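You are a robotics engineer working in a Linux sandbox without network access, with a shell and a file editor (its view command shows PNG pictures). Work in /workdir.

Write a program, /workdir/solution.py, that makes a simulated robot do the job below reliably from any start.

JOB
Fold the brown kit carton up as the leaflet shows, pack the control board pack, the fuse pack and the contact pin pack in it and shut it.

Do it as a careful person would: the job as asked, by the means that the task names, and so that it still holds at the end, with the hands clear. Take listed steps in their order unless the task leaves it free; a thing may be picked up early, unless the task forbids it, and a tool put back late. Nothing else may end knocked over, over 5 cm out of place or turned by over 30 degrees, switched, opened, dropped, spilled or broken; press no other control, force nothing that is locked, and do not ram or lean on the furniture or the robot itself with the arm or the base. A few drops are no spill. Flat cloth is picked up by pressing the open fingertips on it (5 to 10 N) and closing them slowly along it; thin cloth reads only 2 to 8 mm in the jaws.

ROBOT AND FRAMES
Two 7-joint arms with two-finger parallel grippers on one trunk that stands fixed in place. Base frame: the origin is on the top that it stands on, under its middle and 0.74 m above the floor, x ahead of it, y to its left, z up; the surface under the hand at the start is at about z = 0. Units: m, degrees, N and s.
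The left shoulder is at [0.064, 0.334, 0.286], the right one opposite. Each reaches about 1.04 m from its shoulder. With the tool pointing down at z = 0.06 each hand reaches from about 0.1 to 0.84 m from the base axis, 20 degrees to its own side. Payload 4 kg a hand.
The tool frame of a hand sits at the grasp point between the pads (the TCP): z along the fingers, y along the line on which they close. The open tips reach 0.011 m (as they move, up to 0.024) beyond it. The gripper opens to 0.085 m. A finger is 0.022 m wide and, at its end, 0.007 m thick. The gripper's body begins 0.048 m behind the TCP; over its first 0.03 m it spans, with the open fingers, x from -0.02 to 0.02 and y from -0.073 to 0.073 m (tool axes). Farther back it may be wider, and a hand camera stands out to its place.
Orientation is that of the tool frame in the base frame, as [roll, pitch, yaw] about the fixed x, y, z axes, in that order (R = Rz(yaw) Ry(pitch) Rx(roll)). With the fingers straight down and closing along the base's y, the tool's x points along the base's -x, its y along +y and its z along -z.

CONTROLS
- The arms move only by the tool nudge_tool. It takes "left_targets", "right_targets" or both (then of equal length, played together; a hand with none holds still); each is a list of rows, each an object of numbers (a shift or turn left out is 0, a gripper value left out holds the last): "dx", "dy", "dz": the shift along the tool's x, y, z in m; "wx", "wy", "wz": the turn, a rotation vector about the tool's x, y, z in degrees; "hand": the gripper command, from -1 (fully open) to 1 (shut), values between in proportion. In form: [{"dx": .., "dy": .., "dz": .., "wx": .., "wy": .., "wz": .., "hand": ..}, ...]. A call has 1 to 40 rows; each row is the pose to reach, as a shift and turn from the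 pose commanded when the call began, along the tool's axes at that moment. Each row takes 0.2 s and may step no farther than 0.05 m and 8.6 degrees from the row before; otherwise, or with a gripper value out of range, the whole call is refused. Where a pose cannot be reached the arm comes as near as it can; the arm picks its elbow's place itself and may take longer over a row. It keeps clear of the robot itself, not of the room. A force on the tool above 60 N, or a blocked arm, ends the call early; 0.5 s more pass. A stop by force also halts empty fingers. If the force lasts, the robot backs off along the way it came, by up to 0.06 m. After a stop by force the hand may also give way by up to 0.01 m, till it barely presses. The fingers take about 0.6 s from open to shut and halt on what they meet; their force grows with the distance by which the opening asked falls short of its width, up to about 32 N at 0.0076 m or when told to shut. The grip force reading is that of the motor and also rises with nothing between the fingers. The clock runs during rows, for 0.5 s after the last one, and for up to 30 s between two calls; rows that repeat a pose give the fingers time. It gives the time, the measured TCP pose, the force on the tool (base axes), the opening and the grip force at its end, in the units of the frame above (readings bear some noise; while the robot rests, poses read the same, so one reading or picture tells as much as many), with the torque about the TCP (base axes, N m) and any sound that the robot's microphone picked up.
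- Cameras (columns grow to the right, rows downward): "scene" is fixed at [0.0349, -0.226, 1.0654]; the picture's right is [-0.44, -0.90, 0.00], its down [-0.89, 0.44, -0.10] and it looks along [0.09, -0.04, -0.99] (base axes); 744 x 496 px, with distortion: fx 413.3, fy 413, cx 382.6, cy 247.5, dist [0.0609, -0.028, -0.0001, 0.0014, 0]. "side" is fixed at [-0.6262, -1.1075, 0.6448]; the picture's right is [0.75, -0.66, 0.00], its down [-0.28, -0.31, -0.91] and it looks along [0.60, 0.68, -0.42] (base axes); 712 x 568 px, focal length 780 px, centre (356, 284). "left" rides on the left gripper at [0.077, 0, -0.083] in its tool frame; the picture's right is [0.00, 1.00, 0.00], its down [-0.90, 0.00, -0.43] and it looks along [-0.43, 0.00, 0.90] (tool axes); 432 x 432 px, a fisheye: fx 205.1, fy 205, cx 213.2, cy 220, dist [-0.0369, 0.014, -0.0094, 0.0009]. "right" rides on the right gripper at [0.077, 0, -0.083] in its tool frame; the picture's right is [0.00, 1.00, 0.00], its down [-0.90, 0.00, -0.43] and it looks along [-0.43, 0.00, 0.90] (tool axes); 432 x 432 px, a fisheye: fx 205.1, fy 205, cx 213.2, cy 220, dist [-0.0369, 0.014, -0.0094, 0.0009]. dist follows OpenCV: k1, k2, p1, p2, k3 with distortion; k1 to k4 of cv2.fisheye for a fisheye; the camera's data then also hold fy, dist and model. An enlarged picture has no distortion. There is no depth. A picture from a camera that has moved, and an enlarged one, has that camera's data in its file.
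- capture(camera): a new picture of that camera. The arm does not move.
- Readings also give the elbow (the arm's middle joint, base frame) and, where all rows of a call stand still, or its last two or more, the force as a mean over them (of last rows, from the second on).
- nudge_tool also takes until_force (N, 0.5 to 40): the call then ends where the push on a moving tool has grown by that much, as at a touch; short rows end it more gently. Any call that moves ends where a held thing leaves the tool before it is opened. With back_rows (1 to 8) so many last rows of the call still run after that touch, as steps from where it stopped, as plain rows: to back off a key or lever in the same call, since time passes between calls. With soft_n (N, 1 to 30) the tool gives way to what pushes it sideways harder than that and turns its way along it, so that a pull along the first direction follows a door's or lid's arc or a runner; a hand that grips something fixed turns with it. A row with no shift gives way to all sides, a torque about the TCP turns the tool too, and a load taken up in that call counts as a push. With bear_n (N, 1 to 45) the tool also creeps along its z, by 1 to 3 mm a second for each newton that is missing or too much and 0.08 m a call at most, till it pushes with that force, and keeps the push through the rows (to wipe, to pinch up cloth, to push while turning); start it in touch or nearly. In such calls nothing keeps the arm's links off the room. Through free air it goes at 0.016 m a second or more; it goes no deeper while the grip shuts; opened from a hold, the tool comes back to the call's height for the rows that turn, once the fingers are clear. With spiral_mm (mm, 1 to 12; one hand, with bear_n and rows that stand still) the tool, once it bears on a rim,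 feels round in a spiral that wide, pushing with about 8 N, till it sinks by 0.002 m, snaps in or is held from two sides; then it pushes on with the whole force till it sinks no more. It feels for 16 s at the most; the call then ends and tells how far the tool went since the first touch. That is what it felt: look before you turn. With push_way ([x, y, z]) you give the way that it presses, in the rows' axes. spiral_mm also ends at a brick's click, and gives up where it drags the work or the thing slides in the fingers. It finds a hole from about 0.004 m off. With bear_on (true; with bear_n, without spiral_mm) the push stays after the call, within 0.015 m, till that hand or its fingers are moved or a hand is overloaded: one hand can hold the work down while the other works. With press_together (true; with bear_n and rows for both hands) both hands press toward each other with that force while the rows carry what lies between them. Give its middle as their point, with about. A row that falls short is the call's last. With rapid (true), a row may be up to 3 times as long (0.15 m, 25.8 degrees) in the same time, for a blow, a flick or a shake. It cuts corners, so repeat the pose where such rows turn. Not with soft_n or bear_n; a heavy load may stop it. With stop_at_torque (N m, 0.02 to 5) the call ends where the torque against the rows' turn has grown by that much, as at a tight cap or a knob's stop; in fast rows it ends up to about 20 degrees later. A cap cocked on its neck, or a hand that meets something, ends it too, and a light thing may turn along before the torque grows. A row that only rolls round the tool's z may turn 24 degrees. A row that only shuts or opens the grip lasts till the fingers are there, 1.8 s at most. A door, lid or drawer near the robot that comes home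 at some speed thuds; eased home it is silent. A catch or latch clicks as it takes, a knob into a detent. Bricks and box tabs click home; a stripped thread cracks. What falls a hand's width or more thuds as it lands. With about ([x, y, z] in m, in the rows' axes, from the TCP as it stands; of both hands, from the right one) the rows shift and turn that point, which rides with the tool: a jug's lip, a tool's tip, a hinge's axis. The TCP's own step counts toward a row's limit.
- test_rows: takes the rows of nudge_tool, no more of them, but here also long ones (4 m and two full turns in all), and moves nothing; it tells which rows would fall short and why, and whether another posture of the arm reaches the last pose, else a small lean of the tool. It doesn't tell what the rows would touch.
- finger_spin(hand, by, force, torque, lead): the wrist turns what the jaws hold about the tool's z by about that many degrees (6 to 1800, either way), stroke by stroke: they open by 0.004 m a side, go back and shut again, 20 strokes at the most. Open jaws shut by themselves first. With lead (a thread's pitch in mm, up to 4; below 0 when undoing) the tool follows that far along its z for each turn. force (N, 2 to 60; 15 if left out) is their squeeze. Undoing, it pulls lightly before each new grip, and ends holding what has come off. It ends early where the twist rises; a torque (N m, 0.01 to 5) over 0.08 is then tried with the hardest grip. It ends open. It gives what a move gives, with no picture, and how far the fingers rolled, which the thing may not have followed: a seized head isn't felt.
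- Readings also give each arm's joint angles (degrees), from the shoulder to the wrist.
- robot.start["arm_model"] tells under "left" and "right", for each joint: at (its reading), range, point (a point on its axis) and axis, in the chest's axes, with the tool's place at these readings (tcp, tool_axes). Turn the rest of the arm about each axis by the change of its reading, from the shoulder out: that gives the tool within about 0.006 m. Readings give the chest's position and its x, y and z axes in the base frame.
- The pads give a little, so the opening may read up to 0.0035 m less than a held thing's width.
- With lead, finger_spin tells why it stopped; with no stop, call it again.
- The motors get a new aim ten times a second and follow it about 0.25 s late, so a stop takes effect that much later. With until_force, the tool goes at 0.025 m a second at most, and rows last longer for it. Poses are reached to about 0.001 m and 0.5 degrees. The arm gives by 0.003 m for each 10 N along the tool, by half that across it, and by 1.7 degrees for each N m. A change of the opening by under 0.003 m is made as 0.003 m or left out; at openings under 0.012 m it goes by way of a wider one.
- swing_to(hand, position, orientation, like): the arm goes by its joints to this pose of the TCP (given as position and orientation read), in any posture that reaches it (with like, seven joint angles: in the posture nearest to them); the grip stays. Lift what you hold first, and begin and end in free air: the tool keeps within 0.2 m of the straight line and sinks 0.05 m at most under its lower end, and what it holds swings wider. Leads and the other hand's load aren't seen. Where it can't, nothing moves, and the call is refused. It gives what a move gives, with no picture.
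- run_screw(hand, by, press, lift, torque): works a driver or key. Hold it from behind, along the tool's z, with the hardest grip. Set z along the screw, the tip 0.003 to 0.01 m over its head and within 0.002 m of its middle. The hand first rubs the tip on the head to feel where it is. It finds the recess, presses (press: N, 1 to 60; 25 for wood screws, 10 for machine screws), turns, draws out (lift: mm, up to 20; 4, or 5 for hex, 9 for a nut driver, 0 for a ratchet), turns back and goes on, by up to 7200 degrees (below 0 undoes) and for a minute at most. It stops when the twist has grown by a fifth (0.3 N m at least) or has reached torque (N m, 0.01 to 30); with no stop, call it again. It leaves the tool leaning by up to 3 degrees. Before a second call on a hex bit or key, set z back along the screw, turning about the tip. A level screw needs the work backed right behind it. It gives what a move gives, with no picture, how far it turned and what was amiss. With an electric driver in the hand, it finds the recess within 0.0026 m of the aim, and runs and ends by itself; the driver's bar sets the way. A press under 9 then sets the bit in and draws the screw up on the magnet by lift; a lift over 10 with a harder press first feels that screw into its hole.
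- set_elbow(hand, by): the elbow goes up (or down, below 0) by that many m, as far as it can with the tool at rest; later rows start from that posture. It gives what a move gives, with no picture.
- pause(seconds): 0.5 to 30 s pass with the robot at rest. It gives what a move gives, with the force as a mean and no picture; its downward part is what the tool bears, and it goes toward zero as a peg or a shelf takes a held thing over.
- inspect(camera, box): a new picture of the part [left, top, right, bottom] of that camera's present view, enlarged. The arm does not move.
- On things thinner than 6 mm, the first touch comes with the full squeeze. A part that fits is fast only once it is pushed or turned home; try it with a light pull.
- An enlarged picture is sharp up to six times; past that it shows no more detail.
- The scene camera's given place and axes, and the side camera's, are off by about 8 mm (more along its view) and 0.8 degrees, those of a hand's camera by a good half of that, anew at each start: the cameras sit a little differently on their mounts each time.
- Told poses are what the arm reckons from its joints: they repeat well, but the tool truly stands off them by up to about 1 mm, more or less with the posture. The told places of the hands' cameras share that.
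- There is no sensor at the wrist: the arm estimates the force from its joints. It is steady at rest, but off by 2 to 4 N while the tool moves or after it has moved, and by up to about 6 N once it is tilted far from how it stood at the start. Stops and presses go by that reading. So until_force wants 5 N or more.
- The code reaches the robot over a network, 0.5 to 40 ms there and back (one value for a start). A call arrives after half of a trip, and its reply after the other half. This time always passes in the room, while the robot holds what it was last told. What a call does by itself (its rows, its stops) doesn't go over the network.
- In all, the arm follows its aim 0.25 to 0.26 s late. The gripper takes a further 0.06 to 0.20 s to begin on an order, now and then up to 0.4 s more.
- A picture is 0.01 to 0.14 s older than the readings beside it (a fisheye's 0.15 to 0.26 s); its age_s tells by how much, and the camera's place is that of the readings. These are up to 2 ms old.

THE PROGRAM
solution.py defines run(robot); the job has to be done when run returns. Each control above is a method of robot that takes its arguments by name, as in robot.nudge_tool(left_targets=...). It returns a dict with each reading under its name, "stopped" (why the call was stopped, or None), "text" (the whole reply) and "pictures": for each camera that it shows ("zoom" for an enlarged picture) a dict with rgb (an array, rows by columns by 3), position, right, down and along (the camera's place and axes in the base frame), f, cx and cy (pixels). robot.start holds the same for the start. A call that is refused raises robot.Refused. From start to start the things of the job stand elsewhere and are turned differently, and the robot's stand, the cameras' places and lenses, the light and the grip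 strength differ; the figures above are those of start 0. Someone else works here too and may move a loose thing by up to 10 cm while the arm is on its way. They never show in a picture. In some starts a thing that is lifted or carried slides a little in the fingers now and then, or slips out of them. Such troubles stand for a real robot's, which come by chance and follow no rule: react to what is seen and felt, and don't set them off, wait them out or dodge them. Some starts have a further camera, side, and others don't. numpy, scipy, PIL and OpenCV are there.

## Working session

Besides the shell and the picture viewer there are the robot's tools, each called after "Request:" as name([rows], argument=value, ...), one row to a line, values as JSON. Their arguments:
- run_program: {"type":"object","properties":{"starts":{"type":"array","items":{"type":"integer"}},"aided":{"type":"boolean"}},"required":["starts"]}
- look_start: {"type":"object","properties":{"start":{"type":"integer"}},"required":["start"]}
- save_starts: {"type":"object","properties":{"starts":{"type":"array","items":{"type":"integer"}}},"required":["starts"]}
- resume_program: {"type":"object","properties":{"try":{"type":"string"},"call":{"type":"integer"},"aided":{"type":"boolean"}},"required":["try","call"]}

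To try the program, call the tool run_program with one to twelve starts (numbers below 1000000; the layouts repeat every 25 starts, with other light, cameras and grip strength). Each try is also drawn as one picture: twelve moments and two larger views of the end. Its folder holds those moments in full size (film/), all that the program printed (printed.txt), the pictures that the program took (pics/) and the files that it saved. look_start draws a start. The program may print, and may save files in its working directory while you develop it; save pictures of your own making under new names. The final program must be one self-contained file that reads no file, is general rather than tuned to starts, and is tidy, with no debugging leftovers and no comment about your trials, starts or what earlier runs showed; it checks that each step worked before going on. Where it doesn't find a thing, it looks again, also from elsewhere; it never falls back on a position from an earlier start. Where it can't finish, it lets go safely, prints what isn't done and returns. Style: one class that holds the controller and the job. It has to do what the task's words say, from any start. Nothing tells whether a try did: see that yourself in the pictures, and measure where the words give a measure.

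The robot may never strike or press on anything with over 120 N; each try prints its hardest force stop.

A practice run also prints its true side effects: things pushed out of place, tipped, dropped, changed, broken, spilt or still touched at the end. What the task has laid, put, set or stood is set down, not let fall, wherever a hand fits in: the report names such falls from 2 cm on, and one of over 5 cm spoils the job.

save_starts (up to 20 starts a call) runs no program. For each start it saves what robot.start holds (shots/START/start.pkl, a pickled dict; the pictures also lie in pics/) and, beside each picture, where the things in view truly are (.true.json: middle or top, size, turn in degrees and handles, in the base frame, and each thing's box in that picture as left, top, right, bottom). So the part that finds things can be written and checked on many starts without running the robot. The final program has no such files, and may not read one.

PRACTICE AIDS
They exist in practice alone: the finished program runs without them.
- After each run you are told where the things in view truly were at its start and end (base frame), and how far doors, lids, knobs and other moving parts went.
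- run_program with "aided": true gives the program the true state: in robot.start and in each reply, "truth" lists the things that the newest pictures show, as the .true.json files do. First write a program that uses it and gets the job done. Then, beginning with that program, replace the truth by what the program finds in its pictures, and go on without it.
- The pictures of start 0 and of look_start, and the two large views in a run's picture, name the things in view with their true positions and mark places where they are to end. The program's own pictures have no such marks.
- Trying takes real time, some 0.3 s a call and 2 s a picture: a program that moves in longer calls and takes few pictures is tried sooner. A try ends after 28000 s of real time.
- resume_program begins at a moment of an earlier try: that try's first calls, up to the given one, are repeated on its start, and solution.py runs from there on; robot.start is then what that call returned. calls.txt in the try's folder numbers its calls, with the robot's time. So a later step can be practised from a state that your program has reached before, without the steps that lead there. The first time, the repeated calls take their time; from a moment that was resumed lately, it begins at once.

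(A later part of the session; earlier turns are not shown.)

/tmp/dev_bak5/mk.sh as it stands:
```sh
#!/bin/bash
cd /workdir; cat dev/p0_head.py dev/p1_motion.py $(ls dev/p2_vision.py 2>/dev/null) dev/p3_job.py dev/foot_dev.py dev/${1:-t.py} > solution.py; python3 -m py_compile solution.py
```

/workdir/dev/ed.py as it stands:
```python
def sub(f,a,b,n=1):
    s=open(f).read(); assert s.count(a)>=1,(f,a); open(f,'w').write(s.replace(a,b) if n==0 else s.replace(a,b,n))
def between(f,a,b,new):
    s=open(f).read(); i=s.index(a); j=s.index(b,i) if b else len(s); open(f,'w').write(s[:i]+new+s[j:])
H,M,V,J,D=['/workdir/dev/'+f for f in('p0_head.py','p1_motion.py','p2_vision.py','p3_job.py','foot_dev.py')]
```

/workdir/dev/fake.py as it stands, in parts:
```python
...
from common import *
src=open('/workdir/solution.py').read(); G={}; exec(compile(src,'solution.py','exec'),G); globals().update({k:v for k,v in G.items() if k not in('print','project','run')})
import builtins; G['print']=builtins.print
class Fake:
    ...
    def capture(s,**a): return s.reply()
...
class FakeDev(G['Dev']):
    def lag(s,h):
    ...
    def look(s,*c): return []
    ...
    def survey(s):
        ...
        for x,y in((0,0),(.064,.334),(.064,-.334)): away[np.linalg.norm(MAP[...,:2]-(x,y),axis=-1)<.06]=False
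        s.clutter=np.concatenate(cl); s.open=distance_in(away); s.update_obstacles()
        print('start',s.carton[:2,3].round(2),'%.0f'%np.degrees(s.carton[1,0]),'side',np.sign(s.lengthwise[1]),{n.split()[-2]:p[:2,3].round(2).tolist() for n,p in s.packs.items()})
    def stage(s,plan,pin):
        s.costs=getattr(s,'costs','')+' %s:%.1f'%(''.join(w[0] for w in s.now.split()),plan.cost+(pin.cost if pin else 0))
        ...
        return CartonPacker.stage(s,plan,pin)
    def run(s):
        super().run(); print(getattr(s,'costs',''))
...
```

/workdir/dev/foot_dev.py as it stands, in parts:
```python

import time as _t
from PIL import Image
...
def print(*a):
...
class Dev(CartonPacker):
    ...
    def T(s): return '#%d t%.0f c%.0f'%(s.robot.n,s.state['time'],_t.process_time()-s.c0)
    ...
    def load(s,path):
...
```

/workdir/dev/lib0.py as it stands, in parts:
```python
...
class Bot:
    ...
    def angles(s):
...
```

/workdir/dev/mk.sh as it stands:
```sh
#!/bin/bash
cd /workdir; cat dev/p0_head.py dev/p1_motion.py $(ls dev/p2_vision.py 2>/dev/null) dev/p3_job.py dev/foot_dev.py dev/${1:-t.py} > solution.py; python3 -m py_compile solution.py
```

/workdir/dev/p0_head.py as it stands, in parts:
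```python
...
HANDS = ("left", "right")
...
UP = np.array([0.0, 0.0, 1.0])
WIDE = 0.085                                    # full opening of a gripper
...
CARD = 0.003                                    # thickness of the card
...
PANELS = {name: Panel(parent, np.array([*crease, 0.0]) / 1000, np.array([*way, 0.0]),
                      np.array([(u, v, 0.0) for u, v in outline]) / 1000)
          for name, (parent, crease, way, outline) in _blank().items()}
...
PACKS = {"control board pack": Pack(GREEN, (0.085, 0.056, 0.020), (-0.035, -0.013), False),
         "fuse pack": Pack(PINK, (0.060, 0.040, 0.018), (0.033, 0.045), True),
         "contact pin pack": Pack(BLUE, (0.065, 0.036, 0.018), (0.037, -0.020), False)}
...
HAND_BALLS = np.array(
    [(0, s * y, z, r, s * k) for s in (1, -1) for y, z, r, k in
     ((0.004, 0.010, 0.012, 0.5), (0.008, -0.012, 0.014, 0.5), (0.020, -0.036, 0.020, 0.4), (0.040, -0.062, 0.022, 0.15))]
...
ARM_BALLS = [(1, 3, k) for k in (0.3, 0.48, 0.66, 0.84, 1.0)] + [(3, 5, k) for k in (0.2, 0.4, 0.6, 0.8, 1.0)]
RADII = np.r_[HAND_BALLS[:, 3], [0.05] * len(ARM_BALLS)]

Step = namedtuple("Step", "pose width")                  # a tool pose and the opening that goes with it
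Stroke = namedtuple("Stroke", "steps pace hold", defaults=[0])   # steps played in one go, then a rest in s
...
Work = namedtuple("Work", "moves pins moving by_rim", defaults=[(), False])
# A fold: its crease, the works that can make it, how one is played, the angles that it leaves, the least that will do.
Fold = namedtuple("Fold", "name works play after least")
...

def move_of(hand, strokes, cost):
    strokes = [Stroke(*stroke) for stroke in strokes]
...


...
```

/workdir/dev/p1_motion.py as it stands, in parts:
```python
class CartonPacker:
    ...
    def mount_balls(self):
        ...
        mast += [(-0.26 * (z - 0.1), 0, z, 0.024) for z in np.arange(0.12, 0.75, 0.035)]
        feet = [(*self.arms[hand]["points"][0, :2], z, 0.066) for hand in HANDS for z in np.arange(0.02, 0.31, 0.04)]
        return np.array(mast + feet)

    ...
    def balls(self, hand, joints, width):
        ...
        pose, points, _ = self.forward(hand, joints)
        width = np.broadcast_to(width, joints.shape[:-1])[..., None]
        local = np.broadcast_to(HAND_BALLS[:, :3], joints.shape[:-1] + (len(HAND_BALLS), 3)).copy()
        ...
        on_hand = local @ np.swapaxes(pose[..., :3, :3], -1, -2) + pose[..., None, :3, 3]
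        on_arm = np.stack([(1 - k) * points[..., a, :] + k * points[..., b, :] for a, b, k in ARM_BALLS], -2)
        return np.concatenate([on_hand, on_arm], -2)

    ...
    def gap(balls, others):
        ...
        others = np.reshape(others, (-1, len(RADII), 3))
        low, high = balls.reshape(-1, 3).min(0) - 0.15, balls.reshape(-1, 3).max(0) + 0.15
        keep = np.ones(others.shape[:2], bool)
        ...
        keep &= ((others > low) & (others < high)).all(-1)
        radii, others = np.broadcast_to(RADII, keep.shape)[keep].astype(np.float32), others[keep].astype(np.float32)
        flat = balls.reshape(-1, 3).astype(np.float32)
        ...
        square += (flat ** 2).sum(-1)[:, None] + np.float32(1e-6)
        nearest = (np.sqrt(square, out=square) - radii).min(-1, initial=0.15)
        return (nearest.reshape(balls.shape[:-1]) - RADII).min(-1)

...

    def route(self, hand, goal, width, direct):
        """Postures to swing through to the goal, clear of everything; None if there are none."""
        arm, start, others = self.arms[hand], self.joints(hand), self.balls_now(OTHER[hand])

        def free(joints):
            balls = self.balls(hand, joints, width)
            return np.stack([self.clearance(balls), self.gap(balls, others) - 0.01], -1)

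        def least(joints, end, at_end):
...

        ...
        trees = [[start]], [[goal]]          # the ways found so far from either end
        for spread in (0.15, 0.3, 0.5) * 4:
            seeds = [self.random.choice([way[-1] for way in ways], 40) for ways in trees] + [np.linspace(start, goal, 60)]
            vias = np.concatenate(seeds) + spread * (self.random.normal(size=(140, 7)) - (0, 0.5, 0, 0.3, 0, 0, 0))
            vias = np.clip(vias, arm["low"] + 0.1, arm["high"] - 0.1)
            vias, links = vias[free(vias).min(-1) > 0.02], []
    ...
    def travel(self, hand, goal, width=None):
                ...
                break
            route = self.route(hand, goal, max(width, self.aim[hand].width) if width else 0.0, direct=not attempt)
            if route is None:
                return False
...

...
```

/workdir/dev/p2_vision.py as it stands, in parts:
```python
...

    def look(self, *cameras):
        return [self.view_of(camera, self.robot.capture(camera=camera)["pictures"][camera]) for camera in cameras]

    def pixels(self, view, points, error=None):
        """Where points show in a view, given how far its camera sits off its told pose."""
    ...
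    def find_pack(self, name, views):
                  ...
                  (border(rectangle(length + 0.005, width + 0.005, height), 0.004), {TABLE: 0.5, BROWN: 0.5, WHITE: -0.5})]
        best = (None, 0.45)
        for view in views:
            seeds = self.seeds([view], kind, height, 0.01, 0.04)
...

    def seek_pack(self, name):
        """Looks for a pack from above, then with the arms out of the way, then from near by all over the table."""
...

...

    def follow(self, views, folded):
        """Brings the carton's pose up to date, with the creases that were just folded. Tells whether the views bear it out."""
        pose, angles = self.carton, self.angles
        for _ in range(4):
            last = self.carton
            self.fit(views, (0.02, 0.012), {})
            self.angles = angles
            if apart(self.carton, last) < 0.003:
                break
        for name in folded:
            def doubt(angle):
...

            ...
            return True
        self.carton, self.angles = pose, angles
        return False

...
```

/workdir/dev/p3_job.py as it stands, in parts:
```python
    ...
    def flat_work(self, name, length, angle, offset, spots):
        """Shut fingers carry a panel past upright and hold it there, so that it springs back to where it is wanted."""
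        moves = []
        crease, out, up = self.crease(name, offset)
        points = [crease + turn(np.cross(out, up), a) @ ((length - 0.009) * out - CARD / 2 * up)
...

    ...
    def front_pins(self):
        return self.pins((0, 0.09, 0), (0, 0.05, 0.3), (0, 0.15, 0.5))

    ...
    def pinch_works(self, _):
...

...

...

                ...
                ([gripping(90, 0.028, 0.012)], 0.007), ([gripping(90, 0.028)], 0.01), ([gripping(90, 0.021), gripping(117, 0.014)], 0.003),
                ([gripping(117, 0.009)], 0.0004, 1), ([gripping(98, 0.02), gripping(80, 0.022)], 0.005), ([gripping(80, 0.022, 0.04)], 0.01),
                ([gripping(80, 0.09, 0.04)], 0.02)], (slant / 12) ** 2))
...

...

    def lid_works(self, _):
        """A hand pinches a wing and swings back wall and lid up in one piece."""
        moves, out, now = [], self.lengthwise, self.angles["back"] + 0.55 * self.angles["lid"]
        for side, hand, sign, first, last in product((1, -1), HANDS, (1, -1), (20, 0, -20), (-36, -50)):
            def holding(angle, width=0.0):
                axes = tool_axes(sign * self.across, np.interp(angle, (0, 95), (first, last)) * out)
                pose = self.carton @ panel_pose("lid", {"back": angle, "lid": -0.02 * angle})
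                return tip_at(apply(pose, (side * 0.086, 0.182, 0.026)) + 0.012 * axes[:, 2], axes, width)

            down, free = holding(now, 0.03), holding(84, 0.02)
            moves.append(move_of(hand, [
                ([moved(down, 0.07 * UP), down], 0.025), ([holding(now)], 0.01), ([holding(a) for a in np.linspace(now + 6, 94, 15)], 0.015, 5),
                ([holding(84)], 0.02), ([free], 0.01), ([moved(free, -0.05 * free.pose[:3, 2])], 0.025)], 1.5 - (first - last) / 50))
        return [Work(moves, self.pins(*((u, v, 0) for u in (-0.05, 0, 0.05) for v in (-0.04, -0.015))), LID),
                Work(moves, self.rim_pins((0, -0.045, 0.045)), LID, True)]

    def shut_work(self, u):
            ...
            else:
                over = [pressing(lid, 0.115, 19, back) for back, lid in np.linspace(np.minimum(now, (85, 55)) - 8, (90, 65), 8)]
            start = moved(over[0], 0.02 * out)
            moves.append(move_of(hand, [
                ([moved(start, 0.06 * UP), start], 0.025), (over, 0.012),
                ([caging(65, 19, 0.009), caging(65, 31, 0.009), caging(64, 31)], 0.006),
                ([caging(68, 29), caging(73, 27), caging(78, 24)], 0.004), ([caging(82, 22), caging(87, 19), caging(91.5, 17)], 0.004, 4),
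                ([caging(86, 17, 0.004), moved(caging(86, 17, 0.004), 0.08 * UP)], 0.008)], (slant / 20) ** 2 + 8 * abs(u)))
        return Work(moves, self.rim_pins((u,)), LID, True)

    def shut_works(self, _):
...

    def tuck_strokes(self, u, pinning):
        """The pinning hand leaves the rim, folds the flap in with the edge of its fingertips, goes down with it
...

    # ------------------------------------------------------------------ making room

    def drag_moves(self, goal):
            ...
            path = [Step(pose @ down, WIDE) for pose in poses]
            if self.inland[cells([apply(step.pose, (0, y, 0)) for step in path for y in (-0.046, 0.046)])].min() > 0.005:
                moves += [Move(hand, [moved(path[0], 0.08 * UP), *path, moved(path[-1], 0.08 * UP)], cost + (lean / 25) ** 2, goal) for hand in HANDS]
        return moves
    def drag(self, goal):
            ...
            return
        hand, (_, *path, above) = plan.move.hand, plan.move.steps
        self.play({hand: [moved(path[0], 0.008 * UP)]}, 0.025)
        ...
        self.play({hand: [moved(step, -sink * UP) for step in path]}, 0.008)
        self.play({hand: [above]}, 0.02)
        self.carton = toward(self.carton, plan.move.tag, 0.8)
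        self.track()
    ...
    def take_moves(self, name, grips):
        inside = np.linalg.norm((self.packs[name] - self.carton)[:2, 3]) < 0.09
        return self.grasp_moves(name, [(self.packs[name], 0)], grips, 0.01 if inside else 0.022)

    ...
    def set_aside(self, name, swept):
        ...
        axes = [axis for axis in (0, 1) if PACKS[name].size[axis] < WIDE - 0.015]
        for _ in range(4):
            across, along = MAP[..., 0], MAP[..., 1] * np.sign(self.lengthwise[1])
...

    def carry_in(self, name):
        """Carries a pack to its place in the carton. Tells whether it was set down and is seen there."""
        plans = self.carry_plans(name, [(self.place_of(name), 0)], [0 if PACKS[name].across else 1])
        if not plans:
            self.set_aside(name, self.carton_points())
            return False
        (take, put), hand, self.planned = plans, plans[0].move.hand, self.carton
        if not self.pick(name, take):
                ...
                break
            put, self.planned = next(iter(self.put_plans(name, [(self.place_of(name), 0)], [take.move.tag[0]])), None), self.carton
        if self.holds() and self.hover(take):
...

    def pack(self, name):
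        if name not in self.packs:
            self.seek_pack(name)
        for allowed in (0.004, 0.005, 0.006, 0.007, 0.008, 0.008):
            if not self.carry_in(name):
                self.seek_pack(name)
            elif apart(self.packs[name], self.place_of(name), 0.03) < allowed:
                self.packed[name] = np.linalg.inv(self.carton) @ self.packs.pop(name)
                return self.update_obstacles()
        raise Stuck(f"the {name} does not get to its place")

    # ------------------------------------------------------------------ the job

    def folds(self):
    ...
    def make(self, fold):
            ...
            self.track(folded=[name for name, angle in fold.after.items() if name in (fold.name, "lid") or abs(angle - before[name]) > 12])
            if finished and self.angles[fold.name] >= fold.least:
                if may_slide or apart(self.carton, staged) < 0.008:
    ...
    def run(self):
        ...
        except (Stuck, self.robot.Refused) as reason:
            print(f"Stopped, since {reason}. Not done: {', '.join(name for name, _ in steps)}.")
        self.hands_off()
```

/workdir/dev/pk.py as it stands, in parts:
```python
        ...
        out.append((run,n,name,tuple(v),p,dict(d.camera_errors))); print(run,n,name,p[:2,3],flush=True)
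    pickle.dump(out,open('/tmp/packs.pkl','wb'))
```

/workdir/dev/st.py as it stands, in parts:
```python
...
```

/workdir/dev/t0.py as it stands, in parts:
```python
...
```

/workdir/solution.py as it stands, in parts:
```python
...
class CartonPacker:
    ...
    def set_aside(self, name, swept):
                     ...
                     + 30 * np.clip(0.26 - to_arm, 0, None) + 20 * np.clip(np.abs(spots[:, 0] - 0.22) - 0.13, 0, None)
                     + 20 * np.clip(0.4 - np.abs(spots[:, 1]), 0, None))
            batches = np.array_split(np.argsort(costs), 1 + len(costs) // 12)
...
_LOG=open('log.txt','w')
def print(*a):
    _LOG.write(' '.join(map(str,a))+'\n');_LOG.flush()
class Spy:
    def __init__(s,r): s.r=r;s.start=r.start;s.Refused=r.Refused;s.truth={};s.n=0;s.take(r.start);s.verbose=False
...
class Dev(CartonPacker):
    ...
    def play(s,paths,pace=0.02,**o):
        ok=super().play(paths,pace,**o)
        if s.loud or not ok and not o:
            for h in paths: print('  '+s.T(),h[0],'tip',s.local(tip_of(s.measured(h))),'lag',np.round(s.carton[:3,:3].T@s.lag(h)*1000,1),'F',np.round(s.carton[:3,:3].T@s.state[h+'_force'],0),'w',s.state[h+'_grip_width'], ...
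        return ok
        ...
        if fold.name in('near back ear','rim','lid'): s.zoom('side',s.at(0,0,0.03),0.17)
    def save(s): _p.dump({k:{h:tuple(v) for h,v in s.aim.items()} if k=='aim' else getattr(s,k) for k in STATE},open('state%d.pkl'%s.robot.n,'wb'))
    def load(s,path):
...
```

View /workdir/dev/s1.png

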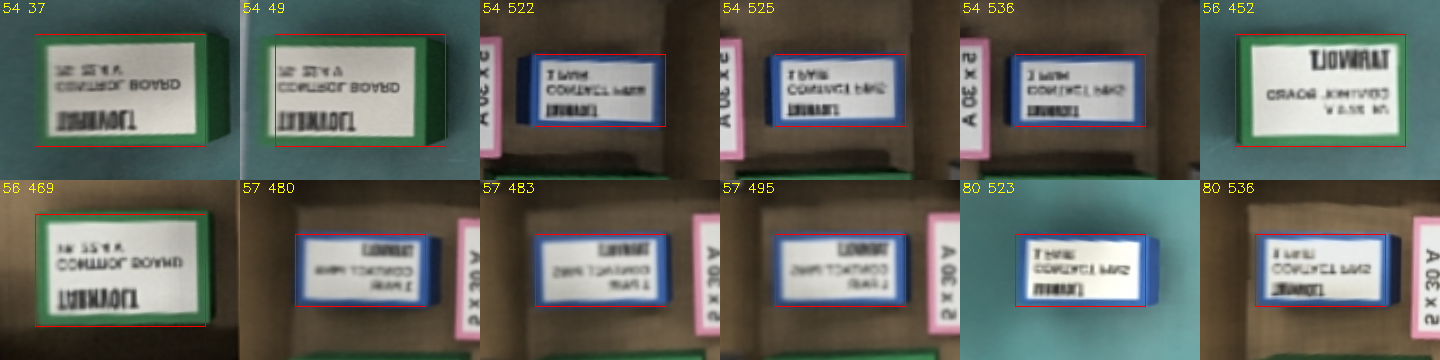

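```bash
cd /workdir/dev; rm -rf /tmp/dev_bak6; cp -r /workdir/dev /tmp/dev_bak6; export OMP_NUM_THREADS=1 OPENBLAS_NUM_THREADS=1; cat > /tmp/e1.py <<'E'
import sys; sys.path.insert(0,'/workdir/dev')
from ed import *
# A: hand balls
sub(H,'''def move_of(hand''','''def hand_balls(pose, width, loaded=False):
    """Middles of the balls that enclose a hand, for any array of poses."""
    width = np.broadcast_to(width, pose.shape[:-2])[..., None]
    local = np.broadcast_to(HAND_BALLS[:, :3], pose.shape[:-2] + (len(HAND_BALLS), 3)).copy()
    local[..., 1] += width * HAND_BALLS[:, 4]
    local[..., FINGER_BALLS, 2] += tip_length(width) - 0.024
    if not loaded:
        local[..., LOAD_BALLS, :] = (0, 0, -0.12)
    return local @ np.swapaxes(pose[..., :3, :3], -1, -2) + pose[..., None, :3, 3]


def hand_gap(steps, points):
    """Least gap between a hand at any of these steps and the points."""
    balls = hand_balls(np.array([step.pose for step in steps]), np.array([step.width for step in steps]))
    return (np.linalg.norm(balls[:, :, None] - points, axis=-1).min(-1, initial=1) - HAND_BALLS[:, 3]).min()


def move_of(hand''')
between(M,'''        width = np.broadcast_to(width, joints.shape[:-1])[..., None]''','''        on_arm =''','')
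sub(M,'np.concatenate([on_hand, on_arm], -2)','np.concatenate([hand_balls(pose, width, self.carrying == hand), on_arm], -2)')
# B: radii
sub(H,'''RADII = np.r_[HAND_BALLS[:, 3], [0.05] * len(ARM_BALLS)]
''','''RADII = np.r_[HAND_BALLS[:, 3], [0.05] * len(ARM_BALLS)]
KEEP_OFF = np.r_[HAND_BALLS[:, 3], [0.085] * 5, [0.05] * 5]      # the radii between one arm and the other
''')
sub(M,'np.broadcast_to(RADII, keep.shape)','np.broadcast_to(KEEP_OFF, keep.shape)')
sub(M,'return (nearest.reshape(balls.shape[:-1]) - RADII).min(-1)','return (nearest.reshape(balls.shape[:-1]) - KEEP_OFF).min(-1)')
sub(M,'min(0) - 0.15, balls.reshape(-1, 3).max(0) + 0.15','min(0) - 0.2, balls.reshape(-1, 3).max(0) + 0.2')
sub(M,'.min(-1, initial=0.15)','.min(-1, initial=0.2)')
sub(M,'z, 0.066) for hand','z, 0.066 if z < 0.2 else 0.08) for hand')
# drag
sub(J,'''        moves = []
        for (u, v, way, cost), sign, lean in product(spots''','''        moves, card = [], self.carton_points()
        for (u, v, way, cost), sign, lean in product(spots''')
sub(J,'''            if self.inland[cells([apply(step.pose, (0, y, 0)) for step in path for y in (-0.046, 0.046)])].min() > 0.005:
''','''            if (self.inland[cells([apply(step.pose, (0, y, 0)) for step in path for y in (-0.046, 0.046)])].min() > 0.005
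                    and hand_gap([moved(path[0], height * UP) for height in (0, 0.025, 0.05)], card[card[:, 2] > 0.01]) > 0.006):
''')
sub(J,'''        self.play({hand: [above]}, 0.02)
        self.carton = toward''','''        self.play({hand: [tip_at(tip_of(path[-1]) + height * UP, path[-1].pose[:3, :3], width)
                          for height, width in ((0.008, WIDE), (0.012, 0.055), (0.08, 0.055))]}, 0.015)
        self.carton = toward''')
sub(J,'hand, (_, *path, above) = plan','hand, (_, *path, _) = plan')
# E
sub(J,'return self.pins((0, 0.09, 0), (0, 0.05, 0.3), (0, 0.15, 0.5))','''"""A pin on the floor keeps the blank from buckling up."""
        return self.pins((0, 0, 0), (0, 0.045, 0.2), (0, 0.09, 1.5), (0, 0.15, 2))''')
sub(J,'([gripping(117, 0.009)], 0.0004, 1)','([gripping(117, 0.004)], 0.0006, 1)')
# F
sub(V,'''    def look(self, *cameras):
''','''    def look(self, *cameras):
        """Pictures are older than the readings, so the arms first come to rest."""
        self.note(self.robot.pause(seconds=0.5))
''')
between(V,'''        best = (None, 0.45)
''','''    def seek_pack''','''        best = (None, 0.45, None)
        for view in views:
            seeds = self.seeds([view], kind, height, 0.01, 0.04)
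            if len(seeds):
                found = self.search([view], probes, seeds, np.arange(0, 180, 20), 0.01)
                best = max(best, (*found, view), key=lambda entry: entry[1])
        pose, _, view = best
        if pose is None:
            return False
        pose[2, 3] = CARD * self.in_carton(pose)
        pose = self.centre_on_label(view, pose, length, width, height)
        self.packs[name] = shifted(pose, 0, 0, 180 * (abs(turn_between(self.packs.get(name, pose), pose)) > 90))
        return True

    def in_carton(self, pose):
        return (np.abs(apply(np.linalg.inv(self.carton), pose[:3, 3])[:2]) < (0.09, 0.075)).all()

    def centre_on_label(self, view, pose, length, width, height):
        """Shifts a pack's pose to where its label stands out most from its border."""
        rings = [border(rectangle(0.88 * length + more, 0.84 * width + more, height), 0.002) for more in (-0.003, 0.003)]
        for pitch in (0.003, 0.0012, 0.0005):
            poses = [shifted(pose, pitch * x, pitch * y, 800 * pitch * yaw) for x, y, yaw in product(range(-3, 4), range(-3, 4), (0, -1, 1))]
            label, rim = (sample(view.colours, self.pixels(view, np.array([apply(one, ring) for one in poses]))).min(-1).mean(1) for ring in rings)
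            pose = poses[(label - rim).argmax()] if (label - rim).max() > 12 else pose
        return pose

''')
sub(J,'''        inside = np.linalg.norm((self.packs[name] - self.carton)[:2, 3]) < 0.09
        return self.grasp_moves(name, [(self.packs[name], 0)], grips, 0.01 if inside else 0.022)''','''        return self.grasp_moves(name, [(self.packs[name], 0)], grips, 0.007 if self.in_carton(self.packs[name]) else 0.022)''')
E
python3 /tmp/e1.py; ./mk.sh t0.py; cat > pk2.py <<'E'
from rec import *
C=pickle.load(open('/tmp/packs.pkl','rb')); d=CartonPacker(Fake(0)); ims=[]
for k,(run,n,name,v,p0,err) in enumerate(C):
    v=View(*v); d.camera_errors=err; L,W,Hh=PACKS[name].size
    p=d.centre_on_label(v,p0,L,W,Hh); e=np.linalg.norm((p-p0)[:2,3])*1000
    if e<1.2 and abs(turn_between(p,p0))<1.2: continue
    X,Y=np.meshgrid(np.arange(-.06,.06,.0005),np.arange(-.045,.045,.0005)); P=apply(p,np.stack([X,Y,0*X+Hh],-1))
    im=sample(v.colours,d.pixels(v,P)).astype(np.uint8); cv2.rectangle(im,(int(120-L*1000),int(90-W*1000)),(int(120+L*1000),int(90+W*1000)),(255,0,0),1)
    cv2.putText(im,'%s %d %.1f %.1f'%(run[-2:],n,e,turn_between(p,p0)),(2,12),0,.45,(255,255,0),1); ims.append((e,im))
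print(len(ims)); sheet([i for e,i in sorted(ims,key=lambda x:-x[0])[:12]],6)
E
python3 pk2.py
cat > /tmp/g.py <<'E'
import sys; sys.path.insert(0,'/workdir/dev')
from st import *
import glob
d=loaded('068_start56',396); print({k:round(v) for k,v in d.angles.items()})
out=d.lengthwise
for sign,last,lid in product((1,-1),(-36,-50,-62),(0,8)):
    axes=tool_axes(sign*d.across,last*out); ang={**d.angles,'back':94,'lid':lid,'far wing':88,'near wing':88}
    pose=d.carton@panel_pose('lid',ang); st=tip_at(apply(pose,(0.086,.182,.026))+.012*axes[:,2],axes)
    print('cam toward lid' if axes[:,0]@out>0 else 'away',last,lid,[round(1000*hand_gap([st],apply(d.carton@panel_pose(n,ang),SURFACES[n]))) for n in('lid','flap','far side','rim')], round(1000*(hand_balls(st.pose,0)[:,2]-HAND_BALLS[:,3]).min()))
E
python3 /tmp/g.py; grep -h "== back" ../runs/068*/log.txt; grep -h "'back': (3\|'back': (2\|'back': (4" ../runs/068*/log.txt | cut -c1-150 | head -20
```

```text
51
{'floor': 0, 'front': 90, 'rim': 86, 'inner': 95, 'back': -1, 'lid': 0, 'flap': 48, 'far side': 91, 'far front ear': 90, 'far back ear': 83, 'far wing': 0, 'near side': 87, 'near front ear': 90, 'near back ear': 85, 'near wing': 89}
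away -36 0 [6, -3, 45, 69] 94
away -36 8 [-7, -11, 40, 66] 90
away -50 0 [16, 12, 39, 38] 87
away -50 8 [15, 2, 37, 36] 82
away -62 0 [16, 29, 13, 11] 59
away -62 8 [16, 17, 12, 10] 54
cam toward lid -36 0 [15, 8, 45, 73] 94
cam toward lid -36 8 [15, 11, 40, 66] 90
cam toward lid -50 0 [16, 6, 45, 50] 94
cam toward lid -50 8 [16, 4, 40, 44] 89
cam toward lid -62 0 [16, 24, 28, 32] 77
cam toward lid -62 8 [16, 11, 23, 25] 72
#412 t738 c67 == back r -0.0 0.0 u c1.1 pin -0.05,-0.04 0.4 -0.4 v c1.8
#422 t752 c72 == back r 0.0 0.3 u c1.6 pin 0.04,-0.08 -0.2 0.6 u c-0.1
#393 t692 c47 == back l 0.0 -0.3 u c1.1 pin -0.05,-0.04 0.4 -0.4 v c1.5
#487 t848 c73 == back l -0.0 -0.3 u c2.0 pin -0.05,-0.01 0.3 0.0 v c0.6
#488 t850 c64 == back l 0.0 0.0 u c1.2 pin -0.05,-0.01 0.2 -0.2 v c0.7
#506 t907 c71 == back l -0.0 0.3 u c1.4 pin 0.04,-0.08 -0.2 0.5 u c0.4
#454 t805 c64 == back l 0.0 0.0 u c1.3 pin -0.05,-0.04 0.2 -0.2 u c2.2
#440 t788 c69  moved6 [0.24 0.08] 2 err [3.2 0. ] -0.3 {'back': (34, 35)} 
#444 t788 c74  track [0.241 0.035] -11 err [-1.3 -1.1] 0.3 {'back': (39, 37)} 
#420 t740 c48  moved6 [ 0.242 -0.08 ] -5 err [ 2.  -0.6] 0.4 {'back': (40, 38)} 
#509 t886 c74  moved5 [0.202 0.078] 1 err [ 2.4 -1.7] -0.8 {'back': (42, 38)} 
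#517 t921 c66  track [ 0.198 -0.078] -2 err [1.  0.5] 0.4 {'back': (40, 38)} 
#526 t935 c72  track [ 0.221 -0.076] 2 err [-0.5  1.6] 0.1 {'back': (38, 38)} 
#474 t838 c65  track [ 0.241 -0.004] -2 err [-0.5  1.2] 0.0 {'back': (40, 36)} 
```

View /workdir/dev/s1.png

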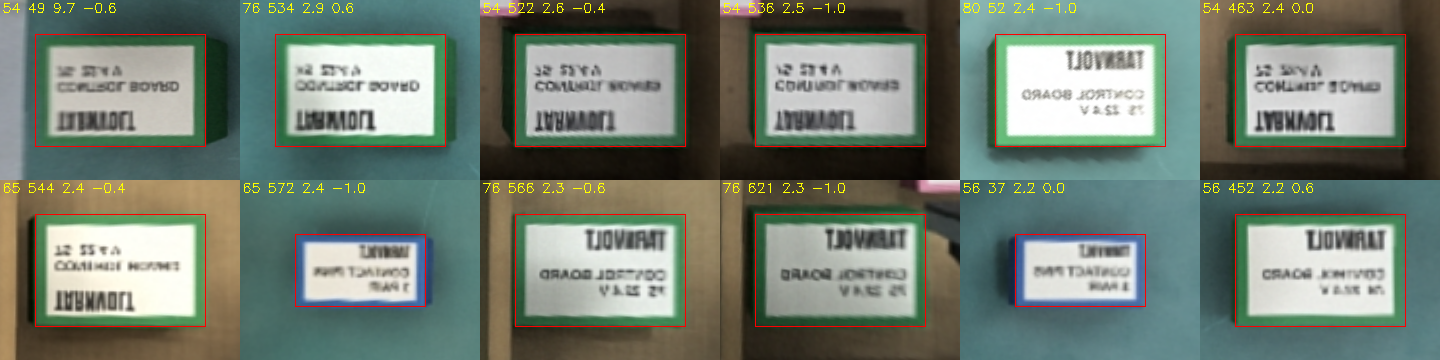

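```bash
cd /workdir/dev; export OMP_NUM_THREADS=1 OPENBLAS_NUM_THREADS=1; cat > /tmp/e2.py <<'E'
import sys; sys.path.insert(0,'/workdir/dev')
from ed import *
# C: back fold
between(J,'''    def lid_works(self, _):''','''        return [Work(moves, self.pins(*((u, v, 0) for u in (-0.05, 0, 0.05)''','''    def lid_works(self, _):
        """A hand pinches a wing and swings back wall and lid up in one piece, leaning away from the flap as it goes."""
        moves, out, path = [], self.lengthwise, np.linspace((self.angles["back"], self.angles["lid"]), (94, 0), 16)
        flaps = [apply(self.carton @ panel_pose("flap", {**self.angles, "back": back, "lid": lid}), SURFACES["flap"]) for back, lid in path]
        for side, hand, sign, first, last in product((1, -1), HANDS, (1, -1), (20, 0, -20), (-48, -60)):
            def holding(back, lid, width=0.0):
                axes = tool_axes(sign * self.across, np.interp(back, (0, 95), (first, last)) * out)
                pose = self.carton @ panel_pose("lid", {"back": back, "lid": lid})
                return tip_at(apply(pose, (side * 0.086, 0.182, 0.026)) + 0.012 * axes[:, 2], axes, width)

            down, arc, free = holding(*path[0], 0.03), [holding(*pair) for pair in path], holding(84, 0, 0.02)
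            if min(hand_gap([step], flap) for step, flap in zip(arc[::3], flaps[::3])) > 0.007:
                moves.append(move_of(hand, [
                    ([moved(down, 0.07 * UP), down], 0.025), (arc[:1], 0.01), (arc[1:], 0.015, 5), ([holding(84, 0)], 0.02),
                    ([free], 0.01), ([moved(free, -0.05 * free.pose[:3, 2])], 0.025)], 1.5 - (first + 48) / 50 - (last + 48) / 40))
''')
# D: shut
sub(J,'''                over = [pressing(lid, 0.115, 19, back) for back, lid in np.linspace(np.minimum(now, (85, 55)) - 8, (90, 65), 8)]
''','''                back, lid = np.minimum(now, (85, 50))
                places = [*np.linspace((lid, 0.006, 19, back - 8), (lid, 0.012, 19, 90), 4), *np.linspace((lid, 0.03, 19, 90), (65, 0.115, 19, 90), 7)]
                over = [pressing(*place) for place in places]
''')
sub(J,'''                ([caging(65, 19, 0.009), caging(65, 31, 0.009), caging(64, 31)], 0.006),
                ([caging(68, 29), caging(73, 27), caging(78, 24)], 0.004), ([caging(82, 22), caging(87, 19), caging(91.5, 17)], 0.004, 4),
                ([caging(86, 17, 0.004), moved(caging(86, 17, 0.004), 0.08 * UP)], 0.008)], (slant / 20) ** 2 + 8 * abs(u)))
''','''                ([caging(65, 19, 0.009), caging(65, 31, 0.009), caging(64, 31)], 0.006),
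                ([caging(68, 29), caging(73, 27), caging(78, 24)], 0.004), ([moved(caging(83, 22), -0.003 * out)], 0.003),
                ([moved(step, -0.005 * out) for step in (caging(87, 19), caging(91.5, 17))], 0.004, 4),
                ([moved(caging(86, 17), height * UP) for height in (0, 0.08)], 0.008)], (slant / 20) ** 2 + 8 * abs(u)))
''')
between(J,'''    def tuck_strokes(''','''    # ------------------------------------------------------------------ making room''','''    def tuck_steps(self, u, pinning, farther):
        """The pinning hand leaves the rim, folds the flap in with the edge of its fingertips, goes down with it
        and draws back. It goes a little farther than the flap, since both hands give."""
        lean = np.degrees(np.arctan2(pinning[:, 2] @ self.lengthwise, -pinning[2, 2]))
        axes = turn(np.cross(UP, self.lengthwise), lean - 13) @ pinning

        def on_flap(lid, flap, reach, beyond):
            pose = self.carton @ panel_pose("flap", {"back": 90, "lid": lid, "flap": flap})
            return self.corner_at(apply(pose, PANELS["flap"].crease + (u, reach, -CARD / 2)) + beyond * self.lengthwise, axes)

        arc = [on_flap(*place) for place in np.linspace((64, self.angles["flap"] - 8, 0.033, 0), (64, 102, 0.025, farther), 10)]
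        down = [on_flap(lid, 102, reach, farther) for lid, reach in ((68, 0.024), (73, 0.023), (78, 0.021))]
        return ([self.corner_at(self.at(u, -0.082, 0.058), pinning), self.corner_at(self.at(u, -0.108, 0.075), pinning)],
                [self.corner_at(self.at(u, -0.102, 0.118), axes), moved(arc[0], -0.008 * axes[:, 2])], arc, down,
                [moved(down[-1], -0.02 * self.lengthwise + 0.004 * UP), moved(down[-1], -0.05 * self.lengthwise + 0.05 * UP)])

    def shut(self, _, move):
        """Once the carton is free, the finger behind it pushes it on a little, and so is sure to hold the back wall up.
        If the lid resists, it is let up again and the flap is folded in farther."""
        hand, (approach, over, cage, lower, enter, press, away) = move.hand, move.tag
        other, (u, _, _) = self.pinning
        self.perform(hand, [approach, over, cage])
        self.pinning, pinning = None, self.aim[other].pose[:3, :3]
        self.play({other: self.tuck_steps(u, pinning, 0)[0]}, 0.015)
        for farther in (0.005, 0.008, 0.011):
            self.carton = shifted(self.carton, *(-0.005 * self.lengthwise[:2]), 0)
            _, reach, fold, follow, back = self.tuck_steps(u, pinning, farther)
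            self.perform(hand, [(cage.steps[-1:], 0.004)])
            if (self.play({other: reach}, 0.015) and self.play({other: fold}, 0.004)
                    and self.play({hand: [self.corrected(step) for step in lower.steps], other: follow}, 0.004)
                    and self.play({other: back}, 0.01) and self.lag(hand)[2] < 0.003):
                self.perform(hand, [enter])
                if self.lag(hand)[2] < 0.004:
                    return self.perform(hand, [press, away])
        raise Stuck("the flap does not go in behind the front wall")

''')
# least as dict
sub(H,'the angles that it leaves, the least that will do.','the angles that it leaves, the least that will do.')
sub(J,'''            if finished and self.angles[fold.name] >= fold.least:''','''            if finished and self.angles[fold.name] >= fold.least and self.angles["lid"] > -15:''')
sub(J,"{', '.join(name for name, _ in steps)}","{', '.join(dict(steps))}")
# follow
between(V,'''    def follow(self''','''        for _ in range(4):''','''    def follow(self, views, folded):
        """Brings the carton's pose up to date, with the creases that were just folded. Tells whether the views bear it out."""
        sprung = [{**self.angles, "back": back, "lid": lid, "flap": 55} for back, lid in product(range(25, 90, 12), range(-30, 80, 12))]
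        return (self.settle(views, self.angles, folded)
                or "lid" in folded and self.settle(views, min(sprung, key=partial(self.mismatch, views)), folded))

    def settle(self, views, angles, folded):
        """Fits the carton to the views from this guess of its angles, and keeps the result if it is a good one."""
        before, self.angles = (self.carton, self.angles), angles
''')
sub(V,'''        self.carton, self.angles = pose, angles
        return False''','''        self.carton, self.angles = before
        return False''')
# pack acceptance
between(J,'''    def pack(self, name):''','''    # ------------------------------------------------------------------ the job''','''    def pack(self, name):
        """Packs a pack, and sets it right if it has landed too far from its place."""
        if name not in self.packs:
            self.seek_pack(name)
        for allowed in (0.006, 0.006, 0.008, 0.01, 0.012, 0.012, 0.012):
            if not self.carry_in(name):
                self.seek_pack(name)
            if apart(self.packs[name], self.place_of(name), 0.03) < allowed:
                self.packed[name] = np.linalg.inv(self.carton) @ self.packs.pop(name)
                return self.update_obstacles()
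        raise Stuck(f"the {name} does not get to its place")

''')
sub(J,'''        plans = self.carry_plans(name, [(self.place_of(name), 0)], [0 if PACKS[name].across else 1])
        if not plans:
            self.set_aside(name, self.carton_points())
            return False
''','''        plans = self.carry_plans(name, self.places_for(name), [0 if PACKS[name].across else 1])
        if not plans:
            if apart(self.packs[name], self.place_of(name), 0.03) > 0.012:
                self.set_aside(name, self.carton_points())
            return False
''')
sub(J,'self.put_plans(name, [(self.place_of(name), 0)], [take','self.put_plans(name, self.places_for(name), [take')
sub(J,'''    def carry_in(self''','''    def places_for(self, name):
        """A pack's place, and others close by that may leave the fingers more room; with what each costs."""
        return [(shifted(self.place_of(name), x, y, 0), 600 * abs(x + y)) for x, y in ((0, 0), (0.004, 0), (-0.004, 0), (0, 0.003), (0, -0.003))]

    def carry_in(self''')
# carry route
sub(M,'''    def route(self, hand, goal, width, direct):
        """Postures to swing through to the goal, clear of everything; None if there are none."""''','''    def route(self, hand, goal, width, direct, low=False):
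        """Postures to swing through to the goal, clear of everything; None if there are none.

        On a low route the load stays near the table, and over places from which it could be picked up again.
        """''')
sub(M,'''            return np.stack([self.clearance(balls), self.gap(balls, others) - 0.01], -1)
''','''            gaps, load = [self.clearance(balls), self.gap(balls, others) - 0.01], balls[..., LOAD_BALLS, :].mean(-2)
            return np.stack(gaps + [self.inland[cells(load)] - 0.01, self.open[cells(load)] - 0.01, 0.22 - load[..., 2]] * low, -1)
''')
sub(M,'''        for spread in (0.15, 0.3, 0.5) * 4:
            seeds = [self.random.choice([way[-1] for way in ways], 40) for ways in trees] + [np.linspace(start, goal, 60)]
            vias = np.concatenate(seeds) + spread * (self.random.normal(size=(140, 7)) - (0, 0.5, 0, 0.3, 0, 0, 0))
''','''        between, bias = np.linspace(start, goal, 60), np.array([0, 0.5, 0, 0.3, 0, 0, 0]) * (not low)
        if low:
            between[::2, 1:6] = np.radians((25, 0, 135, 0, 38))      # the arm drawn in
        for spread in (0.08, 0.15, 0.3) * 5 if low else (0.15, 0.3, 0.5) * 4:
            seeds = [self.random.choice([way[-1] for way in ways], 40) for ways in trees] + [between]
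            vias = np.concatenate(seeds) + spread * (self.random.normal(size=(140, 7)) - bias)
''')
sub(M,'''            route = self.route(hand, goal, max(width, self.aim[hand].width) if width else 0.0, direct=not attempt)
''','''            find = partial(self.route, hand, goal, max(width, self.aim[hand].width) if width else 0.0, not attempt)
            route = self.carrying == hand and find(low=True) or find()
''')
sub(D,'''    def stage(s,plan,pin):''','''    def route(s,hand,goal,width,direct,low=False):
        r=super().route(hand,goal,width,direct,low)
        if low and (not r or os.environ.get('V')): print(s.T(),'low route',r and len(r),s.forward(hand,s.joints(hand))[0][:2,3].round(2),s.forward(hand,goal)[0][:2,3].round(2))
        return r
    def stage(s,plan,pin):''')
sub(D,'import time as _t','import time as _t, os')
E
python3 /tmp/e2.py; ./mk.sh t0.py; (V=1 python3 fake.py '[13,4,19]' > /tmp/f1.txt 2>&1 &) ; V=1 python3 fake.py '[15,7,1]' > /tmp/f2.txt 2>&1; sleep 20; grep -h "\-\-\-\|low route\|Stopped\|Error\|== back\|== inner\|== rim\|line \|END" /tmp/f1.txt /tmp/f2.txt | cut -c1-130
```

```text
----- 13
#11 t13 c4 low route 2 [0.17 0.13] [ 0.35 -0.66]
#110 t175 c15 == inner r 0.0 -0.1 u c0.5 pin 0.00,0.04 0.5 0.0 v c2.4
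#129 t204 c16 == inner r 0.0 0.0 v c0.6
#152 t242 c17 == rim r 0.0 -0.1 v c0.4 pin 0.00,0.15 0.5 0.0 u c2.7
#228 t361 c31 == back l 0.0 -0.3 u c2.0 pin -0.05,-0.01 0.4 -0.4 v c1.9
#257 t399 c34 low route None [ 0.24 -0.56] [0.2  0.16]
#276 t423 c36 low route None [ 0.13 -0.72] [0.27 0.1 ]
#294 t445 c39 low route None [ 0.35 -0.66] [0.28 0.17]
#327 t498 c40 END
----- 4
#12 t14 c6 low route 2 [ 0.17 -0.28] [ 0.32 -0.41]
#25 t30 c6 low route 2 [ 0.02 -0.16] [0.2  0.63]
#170 t246 c35 == inner l -0.0 -0.2 u c1.6 pin 0.00,0.04 -0.2 -0.2 v c0.5
#190 t277 c36 == inner l -0.2 -0.0 v c2.6 pin 0.00,0.09 -0.4 -0.4 v c2.3
#219 t323 c37 == rim l -0.0 -0.1 v c0.6
#295 t442 c44 == back l 0.0 0.0 u c1.9 pin -0.05,-0.01 0.2 -0.2 v c0.6
#323 t476 c46 low route 3 [ 0.32 -0.42] [0.2  0.08]
#340 t498 c46 low route 3 [0.2  0.63] [0.27 0.02]
#360 t524 c47 low route 2 [0.19 0.45] [0.28 0.08]
#392 t576 c48 END
----- 15
#10 t12 c4 low route 3 [ 0.02 -0.12] [0.11 0.75]
#139 t211 c27 == inner r -0.0 -0.2 u c1.6 pin 0.00,0.04 -0.2 -0.2 v c0.5
#163 t247 c36 == inner r -0.2 -0.0 v c2.3 pin 0.00,0.15 -0.5 -0.0 v c2.6
#192 t291 c36 == rim r -0.0 -0.1 v c0.4
#274 t418 c42 == back l 0.0 0.0 u c1.3 pin -0.05,-0.01 0.4 -0.4 v c1.6
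#309 t460 c45 low route None [-0.01  0.61] [ 0.16 -0.09]
#328 t485 c46 low route None [0.19 0.65] [ 0.23 -0.03]
#345 t507 c48 low route None [0.11 0.75] [ 0.23 -0.09]
#377 t559 c49 END
----- 7
#10 t12 c3 low route 1 [0.25 0.3 ] [0.26 0.51]
#25 t31 c3 low route 1 [0.08 0.19] [0.14 0.58]
#41 t51 c4 low route 1 [ 0.25 -0.28] [ 0.26 -0.52]
#139 t215 c16 == inner l -0.0 -0.1 u c0.5 pin 0.00,0.04 0.5 -0.0 v c1.9
#158 t243 c16 == inner l 0.0 0.0 v c0.6
#181 t281 c18 == rim r -0.2 -0.1 v c1.8 pin 0.00,0.15 0.0 0.0 v c2.2
#257 t398 c25 == back r 0.0 0.0 u c2.4 pin -0.05,-0.01 0.3 -0.0 v c0.7
#285 t435 c27 low route None [0.26 0.51] [ 0.2  -0.09]
#303 t458 c29 low route None [0.14 0.57] [ 0.27 -0.02]
#321 t480 c29 low route 2 [ 0.26 -0.51] [ 0.27 -0.09]
#351 t530 c30 END
----- 1
#9 t11 c2 low route 3 [ 0.15 -0.25] [0.26 0.7 ]
#115 t181 c13 == inner l 0.0 -0.1 u c0.5 pin 0.00,0.04 0.5 -0.0 v c2.1
#149 t229 c20 == inner r -0.2 0.0 v c2.4 pin 0.00,0.09 -0.0 -0.3 v c1.9
#179 t276 c23 == rim r 0.0 -0.1 v c1.2
#248 t387 c32 == back r 0.0 0.0 u c1.9 pin -0.05,-0.01 0.2 -0.2 v c0.6
#277 t423 c34 low route None [0.09 0.59] [ 0.21 -0.09]
#294 t445 c36 low route None [0.27 0.56] [ 0.28 -0.03]
#310 t466 c38 low route None [0.26 0.69] [ 0.28 -0.09]
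#342 t518 c40 ENDgrep: warning: stray \ before -
grep: warning: stray \ before -
```

```bash
cd /workdir/dev; export OMP_NUM_THREADS=1 OPENBLAS_NUM_THREADS=1; cat > /tmp/e3.py <<'E'
import sys; sys.path.insert(0,'/workdir/dev')
from ed import *
sub(M,'direct, low=False):','direct, ceiling=None):')
sub(M,'On a low route the load stays near the table, and over places from which it could be picked up again.','Given a ceiling, the load stays under it, and over places from which it could be picked up again.')
sub(M,'''            return np.stack(gaps + [self.inland[cells(load)] - 0.01, self.open[cells(load)] - 0.01, 0.22 - load[..., 2]] * low, -1)
''','''            if ceiling:
                gaps += [self.inland[cells(load)] - 0.005, self.open[cells(load)] - 0.005, ceiling - load[..., 2]]
            return np.stack(gaps, -1)
''')
sub(M,'''        between, bias = np.linspace(start, goal, 60), np.array([0, 0.5, 0, 0.3, 0, 0, 0]) * (not low)
        if low:
            between[::2, 1:6] = np.radians((25, 0, 135, 0, 38))      # the arm drawn in
        for spread in (0.08, 0.15, 0.3) * 5 if low else (0.15, 0.3, 0.5) * 4:
''','''        between, bias = np.linspace(start, goal, 60), np.array([0, 0.5, 0, 0.3, 0, 0, 0]) * (not ceiling)
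        if ceiling:
            between[::3, 1:6], between[1::3, 1:6] = np.radians([(25, 0, 135, 0, 38), (12, 0, 130, 0, 55)])      # the arm drawn in
        for spread in (0.08, 0.15, 0.3) * 5 if ceiling else (0.15, 0.3, 0.5) * 4:
''')
sub(M,'route = self.carrying == hand and find(low=True) or find()','route = self.carrying == hand and (find(ceiling=0.2) or find(ceiling=0.32)) or find()')
sub(D,'''def route(s,hand,goal,width,direct,low=False):
        r=super().route(hand,goal,width,direct,low)
        if low and (not r or os.environ.get('V')): print(s.T(),'low route',''','''def route(s,hand,goal,width,direct,ceiling=None):
        r=super().route(hand,goal,width,direct,ceiling)
        if ceiling and (not r and ceiling>.3 or r and os.environ.get('V')): print(s.T(),'low route',ceiling,''')
E
python3 /tmp/e3.py; ./mk.sh t0.py; (V=1 python3 fake.py '[13,18,19]' > /tmp/f1.txt 2>&1 &) ; V=1 python3 fake.py '[15,7,1]' > /tmp/f2.txt 2>&1; sleep 10; grep -h "^---\|low route\|Stopped\|Error\|line \|END" /tmp/f1.txt /tmp/f2.txt | cut -c1-130
```

```text
----- 13
#11 t13 c4 low route 0.2 2 [0.17 0.13] [ 0.35 -0.66]
#257 t399 c30 low route 0.32 3 [ 0.24 -0.56] [0.2  0.16]
#276 t423 c33 low route 0.32 4 [ 0.13 -0.72] [0.27 0.1 ]
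#295 t446 c35 low route 0.32 3 [ 0.35 -0.66] [0.28 0.17]
#329 t500 c36 END
----- 18
#10 t12 c2 low route 0.2 1 [0.05 0.55] [0.11 0.63]
#25 t31 c3 low route 0.2 3 [ 0.08 -0.17] [0.23 0.66]
#327 t488 c38 low route 0.32 3 [0.11 0.63] [ 0.2  -0.09]
#346 t513 c40 low route 0.32 4 [0.19 0.54] [ 0.27 -0.03]
#365 t536 c42 low route 0.32 3 [0.23 0.66] [ 0.27 -0.09]
#398 t590 c43 END
----- 15
#10 t12 c4 low route 0.2 3 [ 0.02 -0.12] [0.11 0.75]
#310 t461 c41 low route 0.32 4 [-0.01  0.61] [ 0.16 -0.09]
#331 t487 c43 low route 0.32 4 [0.19 0.65] [ 0.23 -0.03]
#351 t512 c45 low route 0.32 5 [0.11 0.75] [ 0.23 -0.09]
#386 t567 c46 END
----- 7
#10 t12 c3 low route 0.2 1 [0.25 0.3 ] [0.26 0.51]
#25 t31 c3 low route 0.2 1 [0.08 0.19] [0.14 0.58]
#41 t51 c4 low route 0.2 1 [ 0.25 -0.28] [ 0.26 -0.52]
#285 t435 c24 low route 0.32 3 [0.26 0.51] [ 0.2  -0.09]
#305 t460 c26 low route 0.32 3 [0.14 0.57] [ 0.27 -0.02]
#323 t484 c26 low route 0.2 2 [ 0.26 -0.51] [ 0.27 -0.09]
#353 t533 c27 END
----- 1
#9 t11 c3 low route 0.2 3 [ 0.15 -0.25] [0.26 0.7 ]
#277 t423 c30 low route 0.32 3 [0.09 0.59] [ 0.21 -0.09]
#295 t446 c32 low route 0.32 3 [0.27 0.56] [ 0.28 -0.03]
#311 t467 c34 low route 0.32 4 [0.26 0.69] [ 0.28 -0.09]
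#344 t520 c35 END
```

```bash
cd /workdir/dev; export OMP_NUM_THREADS=1 OPENBLAS_NUM_THREADS=1; cat > /tmp/e4.py <<'E'
import sys; sys.path.insert(0,'/workdir/dev')
from ed import *
sub(J,'''                     + 20 * np.clip(0.4 - np.abs(spots[:, 1]), 0, None))''','''                     + 20 * np.clip(0.4 - np.abs(spots[:, 1]), 0, None) + 1.2 * (spots @ self.lengthwise > 0))''')
sub(D,'''        if s.loud or not ok and not o:
''','''        if s.loud==2:
            s.robot.capture(camera='scene'); s.seen=dict(s.robot.fresh); pose,ang=s.true_state()
            if pose is not None: print('   w',[round(ang.get(x,999)) for x in('back','lid','flap')],s.local(pose[:3,3])[:2],'%.1f'%turn_between(s.carton,pose),end=' ')
        if s.loud or not ok and not o:
''')
sub(D,'''def print(*a):
    _LOG.write(' '.join(map(str,a))+'\\n')''','''def print(*a,end='\\n'):
    _LOG.write(' '.join(map(str,a))+end)''')
sub(D,'''    def save(s): _p''','''    def shut(s,*a):
        s.loud=2*s.aided
        try: super().shut(*a)
        finally: s.loud=False
    def save(s): _p''')
sub('/workdir/dev/fake.py','''        s.clutter=np.concatenate(cl);''','''        s.leaflet=s.leaflet+(float(os.environ.get('PUSH',0)),0,0)
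        s.clutter=np.concatenate(cl);''')
sub('/workdir/dev/fake.py','''    def run(s):''','''    def folds(s):
        F=super().folds()
        if os.environ.get('ORDER'): F=[F[k] for k in (0,2,3,1,4,5)]+F[6:]
        return F
    def shut(s,*a): CartonPacker.shut(s,*a)
    def run(s):''')
E
python3 /tmp/e4.py; cat > t.py <<'E'
def trial(d):
    def watch(s,st):
        if s.works=='pinch_works' and (st.pace<=0.001): return 5,['front','rim','inner']
    d.watch=watch
    d.run()
E
./mk.sh t.py; cp ../solution.py /tmp/sol_tight.py; sed -i "s#src=open('/workdir/solution.py')#src=open(os.environ.get('SOL','/workdir/solution.py'))#" fake.py; python3 fake.py '[3]' | tail -3 | cut -c1-200
L='[8,10,11,19,20,22,2]'
(SOL=/tmp/sol_tight.py nohup sh -c "python3 fake.py '$L' > /tmp/v0.txt 2>&1; PUSH=0.04 ORDER=1 python3 fake.py '$L' > /tmp/v3.txt 2>&1" >/dev/null 2>&1 &)
(SOL=/tmp/sol_tight.py nohup sh -c "PUSH=0.04 python3 fake.py '$L' > /tmp/v1.txt 2>&1; ORDER=1 python3 fake.py '$L' > /tmp/v2.txt 2>&1" >/dev/null 2>&1 &)
```

```text
#301 t455 c24 packed pin [ 37. -20.]
 fs:1.4 ns:2.9 ffe:1.0 fbe:1.0 nfe:3.9 nbe:2.8 i:2.6 i:0.6 f:0.4 r:3.9 f:1.9 nw:1.0 fw:2.4 b:2.5 l:3.2
#325 t496 c25 END
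```

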